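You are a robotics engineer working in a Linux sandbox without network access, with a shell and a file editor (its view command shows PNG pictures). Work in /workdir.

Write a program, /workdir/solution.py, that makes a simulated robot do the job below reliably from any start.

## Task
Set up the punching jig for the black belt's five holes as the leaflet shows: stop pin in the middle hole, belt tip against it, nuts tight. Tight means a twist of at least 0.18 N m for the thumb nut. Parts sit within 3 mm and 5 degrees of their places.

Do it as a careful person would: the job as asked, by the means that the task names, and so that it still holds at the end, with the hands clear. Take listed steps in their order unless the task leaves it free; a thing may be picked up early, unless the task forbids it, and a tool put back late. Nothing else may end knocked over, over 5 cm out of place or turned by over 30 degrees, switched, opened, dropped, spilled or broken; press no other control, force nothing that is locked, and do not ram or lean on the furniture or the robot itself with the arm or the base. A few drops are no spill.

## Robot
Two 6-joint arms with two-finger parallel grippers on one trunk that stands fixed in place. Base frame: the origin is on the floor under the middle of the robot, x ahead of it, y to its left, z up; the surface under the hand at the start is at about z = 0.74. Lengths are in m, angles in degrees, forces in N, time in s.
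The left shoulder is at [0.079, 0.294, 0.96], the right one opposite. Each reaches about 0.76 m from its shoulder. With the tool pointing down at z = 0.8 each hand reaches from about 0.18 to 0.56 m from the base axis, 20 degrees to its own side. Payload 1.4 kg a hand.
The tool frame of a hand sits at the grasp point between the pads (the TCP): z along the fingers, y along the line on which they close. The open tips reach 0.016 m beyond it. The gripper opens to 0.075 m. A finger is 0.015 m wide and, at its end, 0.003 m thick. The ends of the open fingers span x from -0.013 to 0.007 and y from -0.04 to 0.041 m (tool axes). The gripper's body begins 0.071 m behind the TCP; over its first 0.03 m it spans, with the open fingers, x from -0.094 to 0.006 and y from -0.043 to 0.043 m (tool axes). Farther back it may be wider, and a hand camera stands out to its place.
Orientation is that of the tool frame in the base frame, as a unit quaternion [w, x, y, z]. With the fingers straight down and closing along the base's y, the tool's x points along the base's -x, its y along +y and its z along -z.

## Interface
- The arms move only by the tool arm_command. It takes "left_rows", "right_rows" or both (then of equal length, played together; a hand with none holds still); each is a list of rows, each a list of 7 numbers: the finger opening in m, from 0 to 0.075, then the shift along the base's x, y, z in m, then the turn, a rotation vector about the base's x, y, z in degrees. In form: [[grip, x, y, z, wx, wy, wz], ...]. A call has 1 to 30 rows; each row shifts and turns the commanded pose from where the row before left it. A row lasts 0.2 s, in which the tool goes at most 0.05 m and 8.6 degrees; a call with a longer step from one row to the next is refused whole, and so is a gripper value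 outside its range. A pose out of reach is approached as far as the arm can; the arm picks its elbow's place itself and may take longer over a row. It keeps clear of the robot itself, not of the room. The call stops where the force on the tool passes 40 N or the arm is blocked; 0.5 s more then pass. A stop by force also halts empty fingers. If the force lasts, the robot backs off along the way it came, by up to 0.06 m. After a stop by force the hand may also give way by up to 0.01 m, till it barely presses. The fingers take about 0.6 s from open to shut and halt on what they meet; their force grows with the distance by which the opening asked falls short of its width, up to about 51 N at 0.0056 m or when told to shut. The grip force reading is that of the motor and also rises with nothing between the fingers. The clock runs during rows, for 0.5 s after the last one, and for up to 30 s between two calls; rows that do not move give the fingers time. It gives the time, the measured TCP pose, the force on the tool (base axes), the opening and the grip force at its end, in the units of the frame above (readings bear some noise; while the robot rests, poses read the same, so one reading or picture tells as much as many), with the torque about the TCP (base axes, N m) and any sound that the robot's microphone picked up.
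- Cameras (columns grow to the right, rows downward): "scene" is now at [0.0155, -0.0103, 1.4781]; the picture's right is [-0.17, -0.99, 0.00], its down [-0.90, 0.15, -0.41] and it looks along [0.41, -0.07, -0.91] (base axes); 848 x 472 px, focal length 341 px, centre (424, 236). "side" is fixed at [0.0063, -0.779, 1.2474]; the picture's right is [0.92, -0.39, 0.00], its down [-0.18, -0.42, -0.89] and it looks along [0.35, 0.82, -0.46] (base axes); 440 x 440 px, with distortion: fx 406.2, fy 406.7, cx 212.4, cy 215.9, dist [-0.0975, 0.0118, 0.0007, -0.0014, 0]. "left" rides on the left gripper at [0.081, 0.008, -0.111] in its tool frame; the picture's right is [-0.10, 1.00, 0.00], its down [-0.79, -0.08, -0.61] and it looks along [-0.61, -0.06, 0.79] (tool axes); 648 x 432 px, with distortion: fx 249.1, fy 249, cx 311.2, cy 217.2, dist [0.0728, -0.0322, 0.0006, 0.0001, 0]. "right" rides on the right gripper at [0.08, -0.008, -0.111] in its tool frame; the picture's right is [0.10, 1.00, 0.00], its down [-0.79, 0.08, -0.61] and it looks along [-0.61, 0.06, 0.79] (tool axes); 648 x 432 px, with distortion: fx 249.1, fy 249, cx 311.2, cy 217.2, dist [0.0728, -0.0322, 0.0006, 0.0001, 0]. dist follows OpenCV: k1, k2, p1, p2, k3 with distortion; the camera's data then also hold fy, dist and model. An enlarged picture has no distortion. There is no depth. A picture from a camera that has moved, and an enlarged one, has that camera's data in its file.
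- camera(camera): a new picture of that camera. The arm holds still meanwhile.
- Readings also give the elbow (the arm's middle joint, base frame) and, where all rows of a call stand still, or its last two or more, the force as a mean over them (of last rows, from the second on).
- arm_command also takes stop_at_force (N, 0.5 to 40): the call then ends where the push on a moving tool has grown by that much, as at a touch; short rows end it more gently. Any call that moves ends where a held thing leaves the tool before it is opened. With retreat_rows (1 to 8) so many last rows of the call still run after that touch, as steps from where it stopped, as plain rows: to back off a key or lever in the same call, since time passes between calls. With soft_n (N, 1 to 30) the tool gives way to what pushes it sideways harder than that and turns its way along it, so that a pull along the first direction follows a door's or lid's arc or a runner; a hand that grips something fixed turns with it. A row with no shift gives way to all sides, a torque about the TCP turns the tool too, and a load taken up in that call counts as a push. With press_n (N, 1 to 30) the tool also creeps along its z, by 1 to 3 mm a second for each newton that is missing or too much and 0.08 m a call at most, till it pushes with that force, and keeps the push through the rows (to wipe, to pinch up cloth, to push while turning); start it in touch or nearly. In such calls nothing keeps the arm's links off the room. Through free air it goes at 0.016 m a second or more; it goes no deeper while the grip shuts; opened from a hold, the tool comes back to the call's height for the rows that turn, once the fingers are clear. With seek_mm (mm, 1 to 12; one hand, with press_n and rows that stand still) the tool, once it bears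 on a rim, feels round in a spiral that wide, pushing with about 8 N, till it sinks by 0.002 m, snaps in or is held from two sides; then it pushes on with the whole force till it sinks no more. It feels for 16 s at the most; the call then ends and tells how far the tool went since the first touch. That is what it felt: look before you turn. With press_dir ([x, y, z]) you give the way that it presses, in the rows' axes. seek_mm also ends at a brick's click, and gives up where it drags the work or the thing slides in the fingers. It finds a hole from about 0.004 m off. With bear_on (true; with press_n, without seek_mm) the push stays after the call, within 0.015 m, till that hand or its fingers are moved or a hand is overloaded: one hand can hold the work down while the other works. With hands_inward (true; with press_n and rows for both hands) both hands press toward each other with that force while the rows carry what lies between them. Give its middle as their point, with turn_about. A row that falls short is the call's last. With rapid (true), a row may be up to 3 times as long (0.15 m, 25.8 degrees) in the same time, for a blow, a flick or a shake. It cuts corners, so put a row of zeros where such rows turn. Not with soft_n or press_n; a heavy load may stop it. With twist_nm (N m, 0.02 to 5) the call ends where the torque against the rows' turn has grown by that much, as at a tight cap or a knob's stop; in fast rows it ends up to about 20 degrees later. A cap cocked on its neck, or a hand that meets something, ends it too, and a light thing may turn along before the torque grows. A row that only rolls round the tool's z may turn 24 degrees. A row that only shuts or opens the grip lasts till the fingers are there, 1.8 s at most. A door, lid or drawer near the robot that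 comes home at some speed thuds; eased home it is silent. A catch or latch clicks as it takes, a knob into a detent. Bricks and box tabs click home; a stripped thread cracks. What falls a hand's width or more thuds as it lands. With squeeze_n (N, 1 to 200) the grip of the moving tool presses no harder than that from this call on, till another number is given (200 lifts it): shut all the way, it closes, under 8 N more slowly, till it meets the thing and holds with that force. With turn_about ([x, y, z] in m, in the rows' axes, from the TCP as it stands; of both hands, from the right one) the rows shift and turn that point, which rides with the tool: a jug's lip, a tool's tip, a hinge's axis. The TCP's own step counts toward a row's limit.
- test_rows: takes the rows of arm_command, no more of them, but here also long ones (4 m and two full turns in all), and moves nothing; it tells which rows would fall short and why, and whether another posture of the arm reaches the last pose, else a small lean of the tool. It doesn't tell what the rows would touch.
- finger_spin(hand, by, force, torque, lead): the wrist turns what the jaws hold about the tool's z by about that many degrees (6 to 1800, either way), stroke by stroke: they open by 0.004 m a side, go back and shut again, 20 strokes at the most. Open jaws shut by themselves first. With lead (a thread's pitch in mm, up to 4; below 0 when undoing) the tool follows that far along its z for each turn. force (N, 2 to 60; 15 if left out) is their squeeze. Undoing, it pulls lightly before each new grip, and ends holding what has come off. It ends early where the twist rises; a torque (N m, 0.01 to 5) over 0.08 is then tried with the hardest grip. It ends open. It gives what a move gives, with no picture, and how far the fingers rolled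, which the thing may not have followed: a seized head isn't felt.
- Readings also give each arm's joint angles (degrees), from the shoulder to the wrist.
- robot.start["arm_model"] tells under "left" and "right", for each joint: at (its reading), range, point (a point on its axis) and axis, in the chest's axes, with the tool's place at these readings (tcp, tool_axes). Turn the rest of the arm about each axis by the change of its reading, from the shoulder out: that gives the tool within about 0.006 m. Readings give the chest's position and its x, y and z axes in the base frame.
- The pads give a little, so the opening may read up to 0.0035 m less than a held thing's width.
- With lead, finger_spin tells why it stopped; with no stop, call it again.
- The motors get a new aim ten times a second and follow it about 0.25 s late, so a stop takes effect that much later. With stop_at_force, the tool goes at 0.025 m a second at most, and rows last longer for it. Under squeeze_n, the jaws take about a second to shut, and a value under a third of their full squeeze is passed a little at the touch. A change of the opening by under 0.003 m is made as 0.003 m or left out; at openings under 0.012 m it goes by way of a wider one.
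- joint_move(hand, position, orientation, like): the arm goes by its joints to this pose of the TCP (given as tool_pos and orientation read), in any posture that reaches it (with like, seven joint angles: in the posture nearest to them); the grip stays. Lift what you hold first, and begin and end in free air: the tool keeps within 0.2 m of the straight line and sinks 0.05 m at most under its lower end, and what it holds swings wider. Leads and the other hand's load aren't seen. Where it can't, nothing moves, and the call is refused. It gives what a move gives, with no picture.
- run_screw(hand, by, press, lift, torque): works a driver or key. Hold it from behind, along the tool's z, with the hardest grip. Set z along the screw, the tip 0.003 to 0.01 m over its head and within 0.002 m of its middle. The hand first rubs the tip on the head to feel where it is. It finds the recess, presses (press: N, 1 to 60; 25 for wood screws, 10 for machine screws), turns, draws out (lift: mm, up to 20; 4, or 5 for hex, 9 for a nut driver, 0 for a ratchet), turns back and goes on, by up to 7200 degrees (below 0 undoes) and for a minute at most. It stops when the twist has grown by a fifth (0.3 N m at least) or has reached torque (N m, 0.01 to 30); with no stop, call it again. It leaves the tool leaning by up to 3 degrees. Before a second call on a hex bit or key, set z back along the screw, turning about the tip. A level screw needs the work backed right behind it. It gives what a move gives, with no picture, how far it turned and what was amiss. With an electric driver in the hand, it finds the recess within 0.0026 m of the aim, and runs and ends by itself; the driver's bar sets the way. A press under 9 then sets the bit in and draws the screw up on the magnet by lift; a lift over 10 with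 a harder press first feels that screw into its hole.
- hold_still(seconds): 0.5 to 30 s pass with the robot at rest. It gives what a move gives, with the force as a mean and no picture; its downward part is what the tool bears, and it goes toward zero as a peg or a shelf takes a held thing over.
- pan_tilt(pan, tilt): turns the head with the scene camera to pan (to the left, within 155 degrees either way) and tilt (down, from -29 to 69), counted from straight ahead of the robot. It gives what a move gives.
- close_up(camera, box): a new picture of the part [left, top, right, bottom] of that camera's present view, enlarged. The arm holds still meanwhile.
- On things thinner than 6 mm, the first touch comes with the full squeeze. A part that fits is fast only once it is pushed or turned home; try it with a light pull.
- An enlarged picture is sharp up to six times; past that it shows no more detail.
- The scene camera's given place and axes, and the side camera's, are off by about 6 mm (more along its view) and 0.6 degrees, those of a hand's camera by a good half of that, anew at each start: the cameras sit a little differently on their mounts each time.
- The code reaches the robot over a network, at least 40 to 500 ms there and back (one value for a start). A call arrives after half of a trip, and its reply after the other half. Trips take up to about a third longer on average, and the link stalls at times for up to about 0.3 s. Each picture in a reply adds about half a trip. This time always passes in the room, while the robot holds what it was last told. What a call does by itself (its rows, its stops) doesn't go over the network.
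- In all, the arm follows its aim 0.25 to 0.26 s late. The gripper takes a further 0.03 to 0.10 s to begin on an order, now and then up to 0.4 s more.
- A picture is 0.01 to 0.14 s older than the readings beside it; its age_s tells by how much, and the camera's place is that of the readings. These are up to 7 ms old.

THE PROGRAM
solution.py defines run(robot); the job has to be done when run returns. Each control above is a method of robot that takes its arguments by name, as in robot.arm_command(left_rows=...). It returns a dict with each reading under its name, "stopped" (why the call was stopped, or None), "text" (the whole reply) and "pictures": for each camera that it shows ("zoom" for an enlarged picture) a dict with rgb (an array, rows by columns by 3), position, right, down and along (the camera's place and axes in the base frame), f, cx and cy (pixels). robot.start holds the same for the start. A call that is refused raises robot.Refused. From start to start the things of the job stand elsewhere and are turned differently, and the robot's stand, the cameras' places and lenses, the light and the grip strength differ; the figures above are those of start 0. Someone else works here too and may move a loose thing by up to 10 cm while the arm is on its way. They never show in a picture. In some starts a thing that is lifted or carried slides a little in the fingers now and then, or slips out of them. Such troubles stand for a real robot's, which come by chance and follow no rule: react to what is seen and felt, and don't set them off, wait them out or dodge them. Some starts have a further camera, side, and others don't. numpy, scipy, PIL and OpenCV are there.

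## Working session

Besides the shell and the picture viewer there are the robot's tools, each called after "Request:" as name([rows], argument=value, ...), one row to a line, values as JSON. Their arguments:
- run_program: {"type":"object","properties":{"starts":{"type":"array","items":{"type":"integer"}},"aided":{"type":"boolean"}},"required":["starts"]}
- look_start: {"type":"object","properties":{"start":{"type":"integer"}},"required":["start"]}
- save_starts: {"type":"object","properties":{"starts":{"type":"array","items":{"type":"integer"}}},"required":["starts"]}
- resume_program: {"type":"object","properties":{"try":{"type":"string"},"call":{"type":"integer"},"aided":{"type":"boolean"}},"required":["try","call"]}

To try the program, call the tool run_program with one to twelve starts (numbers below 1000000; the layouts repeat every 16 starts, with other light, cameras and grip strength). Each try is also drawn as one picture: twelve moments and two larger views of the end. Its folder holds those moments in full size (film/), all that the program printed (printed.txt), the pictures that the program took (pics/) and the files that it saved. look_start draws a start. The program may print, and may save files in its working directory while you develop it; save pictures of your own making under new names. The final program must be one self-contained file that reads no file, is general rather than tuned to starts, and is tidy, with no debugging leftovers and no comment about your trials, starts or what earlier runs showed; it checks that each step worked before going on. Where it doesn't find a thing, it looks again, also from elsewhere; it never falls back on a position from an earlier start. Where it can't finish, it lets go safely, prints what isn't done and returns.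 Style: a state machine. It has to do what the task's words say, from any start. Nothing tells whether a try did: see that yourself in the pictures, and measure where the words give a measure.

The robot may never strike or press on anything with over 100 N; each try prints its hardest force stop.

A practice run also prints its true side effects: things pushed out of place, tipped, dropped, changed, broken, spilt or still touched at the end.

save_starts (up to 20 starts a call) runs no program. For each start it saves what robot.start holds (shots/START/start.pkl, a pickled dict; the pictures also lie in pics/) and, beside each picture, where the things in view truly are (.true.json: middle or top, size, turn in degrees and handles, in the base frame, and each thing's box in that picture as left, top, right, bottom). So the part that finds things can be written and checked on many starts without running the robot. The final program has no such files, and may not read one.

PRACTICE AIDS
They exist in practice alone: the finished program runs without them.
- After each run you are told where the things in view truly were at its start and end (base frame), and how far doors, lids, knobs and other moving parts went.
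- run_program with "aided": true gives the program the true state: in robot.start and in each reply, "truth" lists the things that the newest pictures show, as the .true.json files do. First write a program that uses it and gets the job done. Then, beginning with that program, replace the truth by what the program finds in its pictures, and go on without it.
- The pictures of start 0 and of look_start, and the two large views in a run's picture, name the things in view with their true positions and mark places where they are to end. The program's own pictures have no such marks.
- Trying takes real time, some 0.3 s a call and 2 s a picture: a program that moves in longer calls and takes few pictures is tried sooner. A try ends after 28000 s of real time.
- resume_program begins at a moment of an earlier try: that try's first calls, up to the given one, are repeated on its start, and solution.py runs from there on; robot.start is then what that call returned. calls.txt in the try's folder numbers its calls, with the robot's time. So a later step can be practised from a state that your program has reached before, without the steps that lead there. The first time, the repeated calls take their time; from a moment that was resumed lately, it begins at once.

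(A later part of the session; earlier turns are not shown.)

View /workdir/runs/015_start2/film.png

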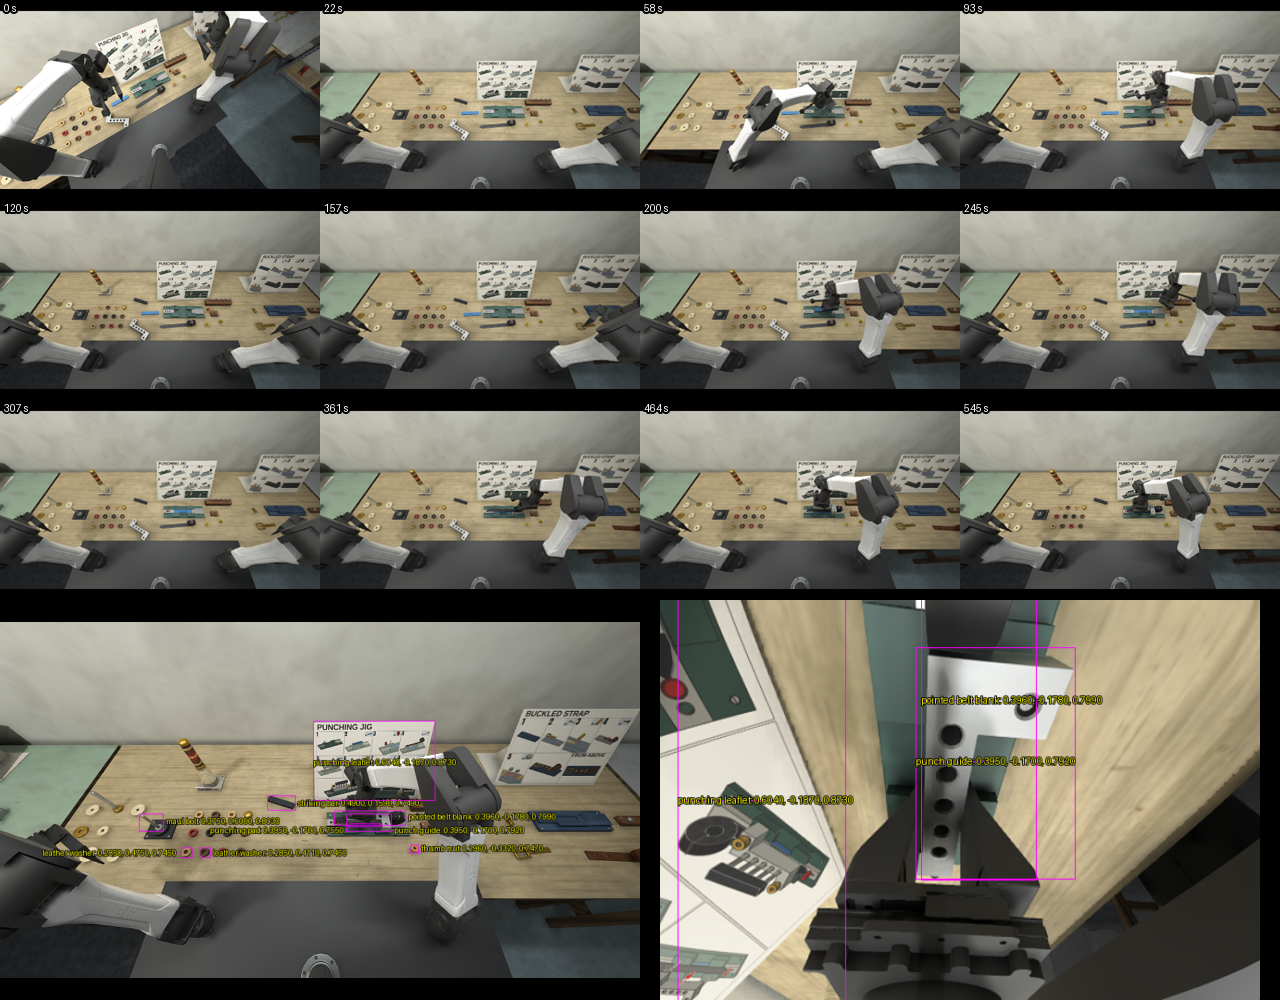

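```bash
cd /workdir && ls && wc -l src/*.py exp/*.py tools/*
```

```text
__pycache__
debug.txt
exp
fits
pics
runs
shots
solution.py
src
start0
tools
  227 src/a_geom.py
  150 src/b_parts.py
  298 src/c_vision.py
   82 src/d_kin.py
  223 src/e_arm.py
  194 src/f_bench.py
  172 src/g_plan.py
  323 src/h_job.py
   37 exp/base.py
   43 exp/base2.py
   19 exp/base3.py
   34 exp/cal.py
   92 exp/debug.py
    3 exp/full.py
   36 exp/geo.py
   10 exp/plate.py
    8 exp/survey.py
   21 exp/t1.py
   16 exp/t2.py
   12 exp/t3.py
    1 tools/build.sh
   85 tools/dev.py
   12 tools/mont.py
 2098 total
```

```bash
cd /workdir && cat src/a_geom.py src/b_parts.py
```

```text
import copy
import itertools
from collections import namedtuple

import cv2
import numpy as np
from scipy.spatial import ConvexHull
from scipy.spatial.transform import Rotation

MM = 0.001
DEG = np.pi / 180
TABLE = 0.74
UP = np.array([0.0, 0.0, 1.0])

norm = np.linalg.norm
inv = np.linalg.inv


# ---------------------------------------------------------------- poses

def pose(p=(0, 0, 0), rot=None):
    T = np.eye(4)
    T[:3, 3] = p
    if rot is not None:
        T[:3, :3] = rot
    return T


def shift(x=0.0, y=0.0, z=0.0):
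    return pose((x, y, z))


def raised(T, height):
    return shift(z=height) @ T


def rotation(vector):
    return cv2.Rodrigues(np.asarray(vector, float))[0]


def rotation_vector(rot):
    return Rotation.from_matrix(rot).as_rotvec()


def turn(axis, degrees):
    return pose(rot=rotation(np.eye(3)["xyz".index(axis)] * degrees * DEG))


def nudge(step):
    """The pose of a small step given as (shift, rotation vector)."""
    return pose(step[:3], rotation(step[3:]))


def step_of(T):
    return np.r_[T[:3, 3], rotation_vector(T[:3, :3])]


def carry_step(T):
    """The matrix that takes a step in the frame T to the frame in which T is given."""
    A = np.zeros((6, 6))
    A[:3, :3] = A[3:, 3:] = T[:3, :3]
    A[:3, 3:] = np.cross(T[:3, 3], T[:3, :3], axisb=0, axisc=0)
    return A


def apply(T, points):
    return np.asarray(points) @ T[:3, :3].T + T[:3, 3]


def unit(v):
    return v / np.maximum(norm(v, axis=-1, keepdims=True), 1e-12)


def heading(T):
    return np.arctan2(T[1, 0], T[0, 0]) / DEG


def gap(A, B):
    """Distance in m and angle in degrees between two poses."""
    return norm(A[:3, 3] - B[:3, 3]), norm(rotation_vector(A[:3, :3].T @ B[:3, :3])) / DEG


def blend(A, B, share):
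    rot = rotation(share * rotation_vector(B[:3, :3] @ A[:3, :3].T)) @ A[:3, :3]
    return pose(A[:3, 3] + share * (B[:3, 3] - A[:3, 3]), rot)


def frame_along(z, p=(0, 0, 0)):
    """The frame at p whose z is the given direction, turned no more than that needs."""
    z = unit(np.asarray(z, float))
    axis = np.cross(UP, z)
    axis = unit(axis) if norm(axis) > 1e-9 else np.array([1.0, 0, 0])
    return pose(p, rotation(axis * np.arccos(np.clip(z[2], -1, 1))))


def spread(mm, degrees):
    """A pose covariance from its standard deviations."""
    return np.diag(np.r_[np.ones(3) * mm * MM, np.ones(3) * degrees * DEG] ** 2)


# ---------------------------------------------------------------- shapes (sizes in mm)

class Solid:
    """A convex piece of one material, with the straight edges that a camera may see."""

    at = np.eye(4)
    flat = False  # a mere mark on another piece's face
    sunk = 0.0  # how far behind that face it still shows

    def __init__(self, corners, material, lines=()):
        self.corners = np.asarray(corners, float) * MM
        self.material = material
        self.lines = [(np.array(a) * MM, np.array(b) * MM) for a, b in lines]
        planes = ConvexHull(self.corners).equations
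        self.planes = planes[np.unique(planes.round(6) + 0.0, axis=0, return_index=True)[1]]
        self.middle = (self.corners.min(0) + self.corners.max(0)) / 2
        self.radius = norm(self.corners - self.middle, axis=1).max()

    def edges(self, eye, spacing):
        """Points along the edges, and the edges' directions there."""
        return sample_lines(self.lines, spacing)

    def moved(self, T):
        other = copy.copy(self)
        other.corners, other.middle = apply(T, self.corners), apply(T, self.middle)
        other.lines = [apply(T, line) for line in self.lines]
        other.planes, other.at = self.planes @ inv(T), T @ self.at
        return other

    def skin(self, spacing):
        """Points all over the surface."""
        found = []
        for a, b, c in self.corners[ConvexHull(self.corners).simplices]:
            u, v = (np.linspace(0, 1, int(max(lengths) / spacing) + 2)
                    for lengths in ((norm(b - a), norm(c - a)), (norm(c - b),)))
            found.append((a + u[:, None, None] * (b - a + v[:, None] * (c - b))).reshape(-1, 3))
        found = np.vstack(found)
        return np.vstack([self.corners, found[np.unique((found / spacing).round(), axis=0, return_index=True)[1]]])


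class Round(Solid):
    """A cylinder or cone frustum round the z of the frame `at`."""

    def __init__(self, x, y, z0, z1, d0, d1, material, at=np.eye(4)):
        self.at = at @ shift(x * MM, y * MM)
        self.rims = [(z0 * MM, d0 * MM / 2), (z1 * MM, d1 * MM / 2)]
        corners = np.vstack([self.rim(z, r, 16)[0] for z, r in self.rims])
        super().__init__(corners / MM, material)

    def rim(self, z, r, count):
        a = np.arange(count) * 2 * np.pi / count
        points = np.c_[r * np.cos(a), r * np.sin(a), np.full(count, z)]
        return apply(self.at, points), np.c_[-np.sin(a), np.cos(a), 0 * a] @ self.at[:3, :3].T

    def edges(self, eye, spacing):
        rims = self.rims[1:] if self.flat else self.rims
        found = [self.rim(z, r, max(10, int(2 * np.pi * r / spacing))) for z, r in rims]
        (z0, r0), (z1, r1) = self.rims
        e = apply(inv(self.at), eye)
        reach = (r0 + (r1 - r0) * (e[2] - z0) / (z1 - z0)) / max(np.hypot(e[0], e[1]), 1e-9)
        if not self.flat and abs(reach) < 1:
            angles = np.arctan2(e[1], e[0]) + np.arccos(reach) * np.array([-1, 1])
            found.append(sample_lines(
                [apply(self.at, [[r * np.cos(a), r * np.sin(a), z] for z, r in self.rims]) for a in angles], spacing))
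        return np.vstack([f[0] for f in found]), np.vstack([f[1] for f in found])


def sample_lines(lines, spacing):
    points, directions = [np.zeros((0, 3))], [np.zeros((0, 3))]
    for a, b in lines:
        count = int(norm(b - a) / spacing)
        points.append(a + (b - a) * ((np.arange(count) + 0.5) / max(count, 1))[:, None])
        directions.append(np.tile(unit(b - a), (count, 1)))
    return np.vstack(points), np.vstack(directions)


def prism(outline, z0, z1, material):
    low, high = ([(x, y, z) for x, y in outline] for z in (z0, z1))
    lines = [(ring[i - 1], ring[i]) for ring in (low, high) for i in range(len(ring))] + list(zip(low, high))
    return Solid(low + high, material, lines)


def box(x0, x1, y0, y1, z0, z1, material):
    return prism([(x0, y0), (x1, y0), (x1, y1), (x0, y1)], z0, z1, material)


def mark(x, y, z, diameter, material, at=np.eye(4), depth=0.0):
    """A round spot on a face, or that far under it."""
    spot = Round(x, y, z - depth - 0.1, z - depth + 0.05, diameter, diameter, material, at)
    spot.flat, spot.sunk = True, 1.8 * depth * MM
    return spot


def bore(x, y, z, mouth, diameter, at=np.eye(4), materials=("bevel", "hole")):
    """The look of a chamfered hole."""
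    return [mark(x, y, z, mouth, materials[0], at), mark(x, y, z, diameter, materials[1], at, (mouth - diameter) / 2)]


def lathe(x, y, profile, material, at=np.eye(4)):
    """A turned piece from its (height, diameter) profile."""
    return [Round(x, y, z0, z1, d0, d1, material, at)
            for (z0, d0), (z1, d1) in zip(profile, profile[1:]) if z1 > z0]


def cast(eye, rays, bodies):
    """Distance, material and normal of what each ray meets first; the table lies behind all."""
    depth = np.where(rays[:, 2] < -1e-6, (TABLE - 0.03 - eye[2]) / np.minimum(rays[:, 2], -1e-6), 9.0)
    depth = np.maximum(depth, 0.5)
    material = np.full(len(rays), "wood", object)
    normal = np.tile(UP, (len(rays), 1))
    for solids, T in bodies:
        origin, local = apply(inv(T), eye), rays @ T[:3, :3]
        for solid in solids:
            to = solid.middle - origin
            near = np.flatnonzero((local @ to) ** 2 > to @ to - solid.radius ** 2)
            if not len(near):
                continue
            slope = local[near] @ solid.planes[:, :3].T
            slope[np.abs(slope) < 1e-9] = 1e-9
            t = -(solid.planes[:, :3] @ origin + solid.planes[:, 3]) / slope
            entries = np.where(slope < 0, t, -np.inf)
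            entry = entries.max(1)
            hit = (entry < np.where(slope > 0, t, np.inf).min(1)) & (entry > 0) & (entry - solid.sunk < depth[near])
            index = near[hit]
            depth[index], material[index] = entry[hit] - solid.sunk, solid.material
            normal[index] = solid.planes[entries[hit].argmax(1), :3] @ T[:3, :3].T
    return depth, material, normal


# ---------------------------------------------------------------- the jig and its parts (sizes in mm)
# The jig's x runs along the channel from the stop to the belt's coil; its origin lies on the table
# under the pad's middle. Each part's frame is its middle, with the jig's axes when it is in place.

PLATE_TOP, BED_TOP, BLOCK_TOP, STUD_TOP = 10.0, 20.1, 24.1, 61.4
STUDS = ((-60.0, 31.0), (60.0, -31.0))
STOP_X = -114.0
HOLE_PITCH, RACK_PITCH = 22.0, 36.0
THREAD_LENGTH, THREAD_PITCH = 7.0, 1.25
TIGHT_ENOUGH, TIGHT = 0.22, 0.3  # N m on a nut: the least that is accepted, and what is aimed for
IDLE_TWIST = 0.05  # what the wrist's friction adds to the reading
SIGNS = (-1, 1)


def jig_solids():
    solids = [box(-144.7, 159.6, -49.8, 49.8, 2, PLATE_TOP, "green"),
              box(-145.1, -66.3, -13.2, 13.2, PLATE_TOP, BED_TOP, "steel"),
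              box(66.3, 84.9, -13.2, 13.2, PLATE_TOP, BED_TOP, "steel"),
              box(84.9, 154.8, -22, 22, PLATE_TOP, BED_TOP, "steel")]
    for a, b in itertools.product(SIGNS, SIGNS):
        solids.append(box(30.1 * a, 84.9 * a, 14 * b, 45.8 * b, PLATE_TOP, BLOCK_TOP, "green"))
        solids.append(mark(7 + 139 * a, 37 * b, PLATE_TOP + 0.7, 7.8, "steel"))
    for x, y in STUDS:
        solids += lathe(x, y, [(BLOCK_TOP, 7.7), (STUD_TOP - 2.8, 7.7), (STUD_TOP, 6)], "steel")
    for k in (-1, 0, 1):
        solids += bore(STOP_X + 16 * k, 0, BED_TOP, 9.8, 8.2)
    return solids


def guide_solids():
    solids = [box(-75, 75, -12, 12, -14, 14, "steel")]
    for x, y in STUDS:
        s = np.sign(x)
        solids += [box(46 * s, 75 * s, -12 * s, -44 * s, -14, 14, "steel"), *bore(x, y, 14, 11, 9)]
    for k in range(-2, 3):
        solids += bore(HOLE_PITCH * k, 0, 14, 12.6, 10.8)
    return solids


def belt_solids():
    half = [(-126, 2.3), (-117.6, 8.2), (-104.6, 12.5), (97.5, 12.5)]
    coil = shift(97.5 * MM, 0, 0.3 * MM) @ turn("x", 90)
    return [prism(half + [(x, -y) for x, y in half[::-1]], -30, -26.6, "black"),
            Round(0, 0, -12.5, 12.5, 58.7, 58.7, "black", coil)]


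def nut_solids():
    solids = lathe(0, 0, [(-7, 17), (-2.7, 17), (-2.7, 25.85), (6.2, 25.85), (7, 25.15)], "brass")
    for face in (np.eye(4), turn("x", 180)):
        solids.append(mark(0, 0, 7, 10.45, "brass bore", face))
    return solids


def pin_solids():
    return (lathe(0, 0, [(-14, 6), (-13, 7.6), (-5, 7.6)], "steel")
            + lathe(0, 0, [(-5, 16), (11, 16), (14, 13)], "red") + [mark(0, 0, 14, 13, "red top")])


def punch_solids():
    return (lathe(0, 0, [(-36, 5), (-28, 10), (34.7, 10)], "rod") + lathe(0, 0, [(34.7, 10), (36, 7.7)], "steel")
            + [mark(0, 0, 36, 3.7, "hole")])


class Kind:
    """What is known of a sort of thing before it is seen.

    rests: how it may lie on the table, the steadiest first. turns: the turns about its z that leave it the same.
    width: its size between the fingers, which close along its y. pinches: (x, z) of the places
    to take it by, the best first. entry: how far it goes down from the first touch to its seat.
    """

    def __init__(self, name, solids, colour, rests, turns=(0,), width=0, pinches=(), entry=0, squeeze=200):
        self.name, self.solids, self.colour, self.rests = name, solids, colour, rests
        self.turns = [turn("z", angle) for angle in turns]
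        self.round = len(self.turns) > 2
        self.width, self.entry, self.squeeze = width * MM, entry * MM, squeeze
        self.pinches = [np.array([x, 0, z]) * MM for x, z in pinches]
        self.skin = np.vstack([solid.skin(4 * MM) for solid in solids if not solid.flat])


def upright(height):
    return shift(z=height * MM)


def lying(height):
    return upright(height) @ turn("y", 90)


HALF_TURNS, ALL_TURNS = (0, 180), range(0, 360, 15)
JIG = Kind("jig", jig_solids(), "green", [upright(0)])
RACK = Kind("rack", [box(-98, 98, -19, 19, 0, 36, "walnut")], "walnut", [upright(0)], HALF_TURNS)
HOLDER = Kind("holder", [box(-26, 26, -18, 18, 0, 15, "walnut")], "walnut", [upright(0)], HALF_TURNS)
PAD = Kind("pad", [box(-65, 65, -12.5, 12.5, -4.6, 4.6, "blue")], "blue", [upright(5)], HALF_TURNS,
           25, [(x, z) for z in (2.5, 4, 5.5) for x in (0, -8, 8)], 10)
PIN = Kind("stop pin", pin_solids(), "red", [lying(8), upright(14), upright(14) @ turn("y", 180)], ALL_TURNS,
           16, [(0, 3), (0, 6), (-2.5, 4), (2.5, 4), (-2.5, 8), (2.5, 8)], 9)
BELT = Kind("belt", belt_solids(), "black", [upright(30)], (0,), 25, [(97.5, 10), (97.5, 18)], 4, 35)
GUIDE = Kind("guide", guide_solids(), "steel", [upright(14)], HALF_TURNS, 24, [(0, -3), (0, 3)], 37.5)
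NUT = Kind("thumb nut", nut_solids(), "brass", [upright(7)], ALL_TURNS, 26, [(0, 1.5), (0, 3), (0, 4.5)], 9.5)
PUNCH = Kind("punch", punch_solids(), "rod", [lying(5)], ALL_TURNS, 10,
             [(0, 20), (0, 24), (0, 28), (-5, 24), (5, 24)], 29)
BAR = Kind("striking bar", [box(-56, 56, -11, 11, -9, 9, "black")], "black", [upright(9)], HALF_TURNS,
           22, [(0, 0), (0, 3), (0, 5)], 1)


# ---------------------------------------------------------------- the hand (sizes in mm, tool frame)

FULL_OPENING = 0.075
FINGER_FRONT = 6.1
# z, x of the back edge, thickness
FINGER_SECTIONS = ((16, -6.4, 2.74), (-11.35, -26.8, 7.68), (-45, -40.4, 21.8))
PINCH = np.array([-1.0, 0.0, 11.0]) * MM  # the middle of the pads' ends


def finger_solids(opening, material="hand", sections=FINGER_SECTIONS):
    solids, inner = [], opening / MM / 2 + 0.13
    for s in SIGNS:
        rings = [[(FINGER_FRONT, s * inner, z), (FINGER_FRONT, s * (inner + thick), z),
                  (back, s * (inner + thick), z), (back, s * inner, z)] for z, back, thick in sections]
        for a, b in zip(rings, rings[1:]):
            tip = [(a[0], a[1]), (a[0], a[3])] if a is rings[0] else []
            solids.append(Solid(a + b, material, [(a[1], b[1]), (a[3], b[3])] + tip))
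    return solids


def hand_solids(opening):
    return finger_solids(opening) + [box(-97, 6, -45, 45, -90, -58, "hand")]


def hand_skins():
    """Points on the right finger, shut, and on the rest of the hand with some room round it."""
    fingers = finger_solids(0, sections=((16, -7, 3), (-11.35, -28, 8), (-27, -45, 14), (-39, -61, 20),
                                         (-46, -77, 23), (-50, -99, 26), (-64, -99, 26)))
    finger = np.vstack([solid.skin((2.5 if k == 0 else 7) * MM) for k, solid in enumerate(fingers[6:])])
    body = [box(-101, 9, -47, 47, -92, -58, "hand"), box(-15, 75, -16, 16, -135, -108, "hand"),
            box(60, 108, -28, 28, -142, -98, "hand"), box(-90, 2, -46, 46, -260, -92, "hand")]
    return finger, np.vstack([solid.skin(spacing * MM) for solid, spacing in zip(body, (8, 12, 10, 22))])


FINGER_SKIN, BODY_SKIN = hand_skins()


def hand_skin(opening):
    finger = FINGER_SKIN + (0, opening / 2, 0)
    return np.vstack([finger, finger * (1, -1, 1), BODY_SKIN])


TRUNK = [box(-100, 166, -440, 440, 820, 880, "hand")]  # the slab that the arms stand on, in the base frame
```

```bash
cd /workdir && cat src/c_vision.py
```

```text
# ---------------------------------------------------------------- seeing

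# Colours are compared as logarithms (brightness, red-green, yellow-blue), so that the step across
# an edge doesn't depend on the exposure or the colour cast.
TO_TONE = np.array([[1 / 3, 1 / 3, 1 / 3], [1, -1, 0], [0.5, 0.5, -1]], np.float32)

# material: its tone against the table's, and how much its brightness varies with the light
TONES = {
    "wood": (0.0, 0.0, 0.0, 0.15),
    "green": (-0.65, -0.50, -0.50, 0.25),
    "steel": (0.1, -0.10, -0.30, 0.45),
    "bevel": (-0.5, -0.10, -0.30, 0.45),
    "finger": (-1.2, -0.10, -0.35, 0.4),
    "rod": (-0.4, -0.03, -0.18, 0.45),
    "brass bore": (-1.0, 0.15, 0.5, 0.45),
    "hole": (-1.3, -0.15, -0.35, 0.5),
    "blue": (-0.15, -0.62, -0.88, 0.25),
    "red": (-0.7, 1.0, 0.38, 0.3),
    "red top": (-0.5, 0.7, 0.15, 0.4),
    "brass": (-0.3, 0.13, 0.66, 0.3),
    "black": (-0.9, -0.11, -0.34, 0.4),
    "walnut": (-0.7, 0.22, 0.17, 0.3),
    "hand": (-1.2, -0.10, -0.35, 0.4),
}
SHADE = 0.35

Fit = namedtuple("Fit", "pose cov quality count")
Edges = namedtuple("Edges", "view points directions step slack typed")


class View:
    """A picture and its camera, whose pose may be given in place of the one that came with it."""

    def __init__(self, picture, camera=None):
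        self.rgb = np.asarray(picture["rgb"])
        self.size = np.array(self.rgb.shape[1::-1])
        self.f = np.array([picture["f"], picture.get("fy", picture["f"])], float)
        self.centre = np.array([picture["cx"], picture["cy"]], float) - 0.5
        self.dist = np.asarray(picture.get("dist", np.zeros(5)), float)
        self.camera = camera_pose(picture) if camera is None else camera
        self.tone = np.log(self.rgb.astype(np.float32) + 10) @ TO_TONE.T

    @property
    def eye(self):
        return self.camera[:3, 3]

    def project(self, points):
        local = (np.asarray(points) - self.eye) @ self.camera[:3, :3]
        xy = np.clip(local[..., :2] / np.maximum(local[..., 2:], 1e-3), -1.6, 1.6)
        k1, k2, p1, p2, _ = self.dist
        x, y, r2 = xy[..., 0], xy[..., 1], np.minimum((xy ** 2).sum(-1), 2.6)
        gain = 1 + k1 * r2 + k2 * r2 ** 2
        bent = np.stack([x * gain + 2 * p1 * x * y + p2 * (r2 + 2 * x * x),
                         y * gain + 2 * p2 * x * y + p1 * (r2 + 2 * y * y)], -1)
        return bent * self.f + self.centre

    def inside(self, uv, margin=0):
        return np.all((uv >= margin) & (uv <= self.size - 1 - margin), axis=-1)

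    def pixel(self, point):
        """The size in m of one pixel at that point."""
        return max((point - self.eye) @ self.camera[:3, 2], 0.03) / self.f[0]


def camera_pose(picture):
    axes = np.column_stack([picture["right"], picture["down"], picture["along"]])
    return pose(picture["position"], Rotation.from_matrix(axes).as_matrix())


def lookup(image, uv):
    flat = uv.reshape(-1, uv.shape[-2], 2).astype(np.float32)
    return cv2.remap(image, flat, None, cv2.INTER_LINEAR, borderMode=cv2.BORDER_REPLICATE).reshape(*uv.shape[:-1], -1)


def visible_edges(view, solids, T, others, most=2400):
    """Edge points of a body that the view should show, each with the change of tone across it."""
    eye = apply(inv(T), view.eye)
    found = [np.zeros((0, 7))]
    for solid in solids:
        middle = apply(T, solid.middle)
        pixel = view.pixel(middle)
        if view.inside(view.project(middle), -1.5 * solid.radius / pixel):
            points, directions = solid.edges(eye, max(3 * pixel, min(8 * pixel, solid.radius / 8)))
            found.append(np.c_[points, directions, np.full(len(points), solid.sunk)])
    found = np.vstack(found)
    found = found[view.inside(view.project(apply(T, found[:, :3])), 6)]
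    found = found[np.linspace(0, len(found) - 1, min(len(found), most)).astype(int)]
    points, directions = found[:, :3], found[:, 3:6]

    rays = apply(T, points) - view.eye
    distance, rays = norm(rays, axis=1) - found[:, 6], unit(rays)
    across = np.cross(rays, directions @ T[:3, :3].T)
    side = unit(across) * 2.0 / view.f[0]
    bodies = [(solids, T)] + list(others)
    depth = cast(view.eye, rays, bodies)[0]
    keep = np.flatnonzero((depth > distance - 0.4 * MM) & (norm(across, axis=1) > 0.3))
    (d0, m0, n0), (d1, m1, n1) = (cast(view.eye, unit(rays[keep] + s * side[keep]), bodies) for s in (-1, 1))
    typed = m0 != m1
    real = (typed | ((n0 * n1).sum(1) < 0.8)) & (m0 != "hand") & (m1 != "hand")
    real &= np.minimum(d0, d1) > distance[keep] - 3 * MM - 8 * distance[keep] / view.f[0]
    t0, t1 = (np.array([TONES[name] for name in m]).reshape(-1, 4) for m in (m0, m1))
    step = t1[:, :3] - t0[:, :3]
    step[:, 0] += SHADE * (n1[:, 2] - n0[:, 2])
    slack = np.hypot(t0[:, 3], t1[:, 3])
    return Edges(view, points[keep][real], directions[keep][real], step[real], slack[real], typed[real])


def edge_normals(edges, T):
    """Where the edge points fall in the picture, and the unit normals of the edges there."""
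    world = apply(T, edges.points)
    uv = edges.view.project(world)
    along = unit(edges.view.project(world + 0.1 * MM * edges.directions @ T[:3, :3].T) - uv)
    return uv, np.c_[-along[:, 1], along[:, 0]]


def edge_match(edges, step):
    """0 to 1: how well measured steps of tone (edge, trial, 3) agree with the expected ones."""
    expected = edges.step[:, None, :]
    colour = norm(edges.step[:, 1:], axis=1)[:, None]
    off = step - 0.8 * expected
    misfit = (off[..., 0] / (edges.slack[:, None] + 0.3 * np.abs(expected[..., 0]))) ** 2
    misfit += (off[..., 1:] ** 2).sum(-1) / (0.12 + 0.35 * colour) ** 2
    strength = (step ** 2).sum(-1)
    return strength / (strength + 0.12 ** 2) * np.exp(-0.5 * misfit)


def best_shift(edges, T, reach):
    """The shift in the picture, up to reach pixels, under which the edges match best, and that match."""
    pick = np.linspace(0, len(edges.points) - 1, min(len(edges.points), 250)).astype(int)
    edges = Edges(edges.view, *(a[pick] for a in edges[1:]))
    uv, normal = edge_normals(edges, T)
    stride = max(1.5, reach / 14)
    tone = cv2.GaussianBlur(edges.view.tone, (0, 0), 0.5 * stride)
    ticks = np.arange(-reach, reach + 1e-6, stride)
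    shifts = np.array([s for s in itertools.product(ticks, ticks) if norm(s) <= reach])
    at, half = uv[:, None] + shifts, max(2.0, 1.1 * stride) * normal[:, None]
    match = edge_match(edges, lookup(tone, at + half) - lookup(tone, at - half)) * edges.view.inside(at)
    score = np.average(match, axis=0, weights=0.3 + edges.typed) * (1 - 0.1 * (norm(shifts, axis=1) / reach) ** 2)
    return shifts[score.argmax()], score.max(), stride


def edge_offsets(edges, T, reach):
    """For each edge point: how far along its normal the matching edge lies, and how well it matches."""
    uv, normal = edge_normals(edges, T)
    ticks = np.arange(-int(reach) - 4, int(reach) + 5)
    line = uv[:, None] + ticks[:, None] * normal[:, None]
    along = np.c_[normal[:, 1], -normal[:, 0]][:, None]
    profile = sum(lookup(edges.view.tone, line + k * along) for k in (-1.5, 0, 1.5)) / 3
    slope = norm(profile[:, 4:-2] - profile[:, 2:-4], axis=-1)
    before, here, after = slope[:, :-2], slope[:, 1:-1], slope[:, 2:]
    match = edge_match(edges, (profile[:, 7:-1] + profile[:, 6:-2] - profile[:, 2:-6] - profile[:, 1:-7]) / 2)
    match = match * ((here >= before) & (here > after) & edges.view.inside(line[:, 4:-4], 2))
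    ticks = ticks[4:-4]
    rank = match * np.sqrt(here / (here.max(1, keepdims=True) + 1e-6)) * np.exp(-0.5 * (ticks / (0.8 * reach)) ** 2)
    row, best = np.arange(len(uv)), rank.argmax(1)
    a, b, c = before[row, best], here[row, best], after[row, best]
    fraction = np.clip(0.5 * (a - c) / np.minimum(a - 2 * b + c, -1e-6), -0.5, 0.5)
    return ticks[best] + fraction, match[row, best]


def edge_jacobian(edges, T):
    """Pixels that each edge point moves along its normal for a step of the body."""
    uv, normal = edge_normals(edges, T)
    moved = [edges.view.project(apply(T @ nudge(1e-5 * e), edges.points)) for e in np.eye(6)]
    return np.stack([((m - uv) * normal).sum(1) for m in moved], 1) / 1e-5


def fit(views, solids, T0, cov, others=()):
    """Fit a body's edges to the views, from the pose T0 with that covariance (in the body's frame)."""
    def gather(T):
        found = (visible_edges(view, solids, T, others) for view in views)
        return [edges for edges in found if len(edges.points) > 8]

    T, sets = T0, gather(T0)
    if not sets:
        return Fit(T0, cov, 0.0, 0)
    main = max(sets, key=lambda edges: len(edges.points))
    middle = main.points.mean(0)
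    J = np.stack([main.view.project(apply(T0 @ nudge(1e-5 * e), middle)) - main.view.project(apply(T0, middle))
                  for e in np.eye(6)], 1) / 1e-5
    reach = 2.5 * np.sqrt(np.linalg.eigvalsh(J @ cov @ J.T).max())
    remaining = cov
    if reach > 6:
        offset, _, stride = best_shift(main, T0, min(reach, 120))
        gain = cov @ J.T @ inv(J @ cov @ J.T + np.eye(2) * stride ** 2 / 4)
        T, remaining = T0 @ nudge(gain @ offset), cov - gain @ J @ cov
        sets = gather(T)
    doubt = max([np.sqrt(np.einsum("ij,jk,ik->i", j, remaining, j)).mean()
                 for j in (edge_jacobian(edges, T) for edges in sets)], default=0)
    reaches = [r for r in (20, 14, 10, 7, 5) if r < 4 * doubt + 4] + [4, 3, 3]
    prior = inv(cov + 1e-12 * np.eye(6))
    information = prior
    for k, reach in enumerate(reaches):
        if k in (2, len(reaches) - 2):
            sets = gather(T)
        if not sets:
            return Fit(T0, cov, 0.0, 0)
        offset, match = np.hstack([edge_offsets(edges, T, reach) for edges in sets])
        J = np.vstack([edge_jacobian(edges, T) for edges in sets])
        typed = np.hstack([edges.typed for edges in sets])
        strength = match * (0.4 + 0.6 * typed) * min(1, 12 / np.sqrt(len(J)))
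        drift, step = step_of(inv(T0) @ T), np.zeros(6)
        for scale in (0.6 * reach, 0.4 * reach, 0.3 * reach, 0.25 * reach):
            weight = strength / (1 + ((offset - J @ step) / scale) ** 2) ** 2 / max(1, reach / 4) ** 2
            information = prior + J.T @ (J * weight[:, None])
            step = np.linalg.solve(information, J.T @ (weight * offset) - prior @ drift)
        T = T @ nudge(step)
    agrees = np.minimum(match / 0.35, 1) * np.exp(-0.5 * ((offset - J @ step) / 1.5) ** 2)
    return Fit(T, inv(information), np.average(agrees, weights=0.2 + typed), len(J))


# ---------------------------------------------------------------- searching

def table_tone(view):
    spots = np.array([(x, y, TABLE) for x in np.arange(0.25, 0.66, 0.01) for y in np.arange(-0.6, 0.6, 0.01)])
    uv = view.project(spots)
    uv = uv[view.inside(uv)]
    tones = lookup(view.tone, uv[None])[0] if len(uv) > 30 else view.tone.reshape(-1, 3)
    return np.median(tones[tones[:, 2] >= np.percentile(tones[:, 2], 35)], axis=0)


def likeness(view, material):
    """For each pixel, from 0 to 1: that it shows the material and not the table."""
    tone = cv2.GaussianBlur(view.tone, (0, 0), 0.8) - table_tone(view)

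    def chance(name):
        *mean, slack = TONES[name]
        off = (tone - np.float32(mean)) / np.float32([slack + 0.1, *[0.08 + 0.2 * norm(mean[1:])] * 2])
        return np.exp(-0.5 * (off ** 2).sum(-1))

    own = chance(material)
    return own / (own + chance("wood") + 0.05)


def silhouette(view, solids, T, corner, size):
    """The mask of a body in the part of the picture that begins at the corner."""
    mask = np.zeros(size[::-1], np.uint8)
    for solid in solids:
        uv = (view.project(apply(T, solid.corners)) - corner) * 8
        cv2.fillConvexPoly(mask, cv2.convexHull(uv.astype(np.int32)), 1, shift=3)
    return mask


def on_table(view, uv, height):
    """The point of the table over which that pixel's ray passes at that height."""
    ray = view.camera[:3, :3] @ np.r_[(uv - view.centre) / view.f, 1]
    return view.eye + ray * (TABLE + height - view.eye[2]) / min(ray[2], -0.05) - UP * height


def match_outline(view, like, solids, T, patch):
    """Slide the body's outline over a patch of the likeness; the best score and the pose there."""
    uv = view.project(apply(T, np.vstack([solid.corners for solid in solids])))
    rim = max(2, int(4 * MM / view.pixel(T[:3, 3])))
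    corner = np.floor(uv.min(0)).astype(int) - rim
    size = np.ceil(uv.max(0)).astype(int) + rim + 1 - corner
    inner = silhouette(view, solids, T, corner, size)
    ring = cv2.dilate(inner, np.ones((2 * rim + 1,) * 2, np.uint8)) - inner
    template = (inner / max(inner.sum(), 1) - ring / max(ring.sum(), 1)).astype(np.float32)
    (left, top), extent = patch[:2] - size // 2, patch[2:] + size
    area = cv2.warpAffine(like, np.float32([[1, 0, -left], [0, 1, -top]]), tuple(int(v) for v in extent))
    _, score, _, place = cv2.minMaxLoc(cv2.matchTemplate(area, template, cv2.TM_CCORR))
    middle = view.project(T[:3, 3]) + (left, top) + place - corner
    return score, pose(on_table(view, middle, T[2, 3] - TABLE) + UP * (T[2, 3] - TABLE), T[:3, :3])


def search(view, kind, known):
    """Rough poses, with scores, at which the view may show a thing of that kind; known bodies are left out."""
    like = likeness(view, kind.colour)
    for solids, T in known:
        like *= 1 - silhouette(view, solids, T, np.zeros(2), view.size)
    solids = [solid for solid in kind.solids if solid.material == kind.colour]
    blobs = cv2.morphologyEx((like > 0.5).astype(np.uint8), cv2.MORPH_CLOSE, np.ones((3, 3), np.uint8))
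    _, _, patches, middles = cv2.connectedComponentsWithStats(blobs)
    found = []
    for patch, uv in zip(patches[1:], middles[1:]):
        if patch[4] < 20:
            continue
        for rest in kind.rests:
            spot = on_table(view, uv, rest[2, 3])
            if not (0.1 < spot[0] < 0.8 and abs(spot[1]) < 0.75):
                continue
            if not 0.15 < patch[4] / max(silhouette(view, solids, pose(spot) @ rest, np.zeros(2), view.size).sum(), 1) < 6:
                continue
            yaws = (np.arange(0, 360, 15) if abs(rest[2, 2]) < 0.5 else [0]) if kind.round \
                else np.arange(0, 360 / len(kind.turns), 5)
            tried = [match_outline(view, like, solids, pose(spot) @ turn("z", yaw) @ rest, patch[:4]) for yaw in yaws]
            scores = np.array([score for score, _ in tried])
            peaks = (scores >= np.roll(scores, 1)) & (scores >= np.roll(scores, -1)) & (scores > 0.8 * scores.max())
            found += [tried[k] for k in np.flatnonzero(peaks) if scores[k] > 0.2]
    return sorted(found, key=lambda guess: -guess[0])


def world_spread(T, mm, degrees):
    """The covariance, in the body's frame, of doubts given along the base's axes."""
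    A = carry_step(pose(rot=T[:3, :3].T))
    return A @ spread(np.asarray(mm), np.asarray(degrees)) @ A.T
```

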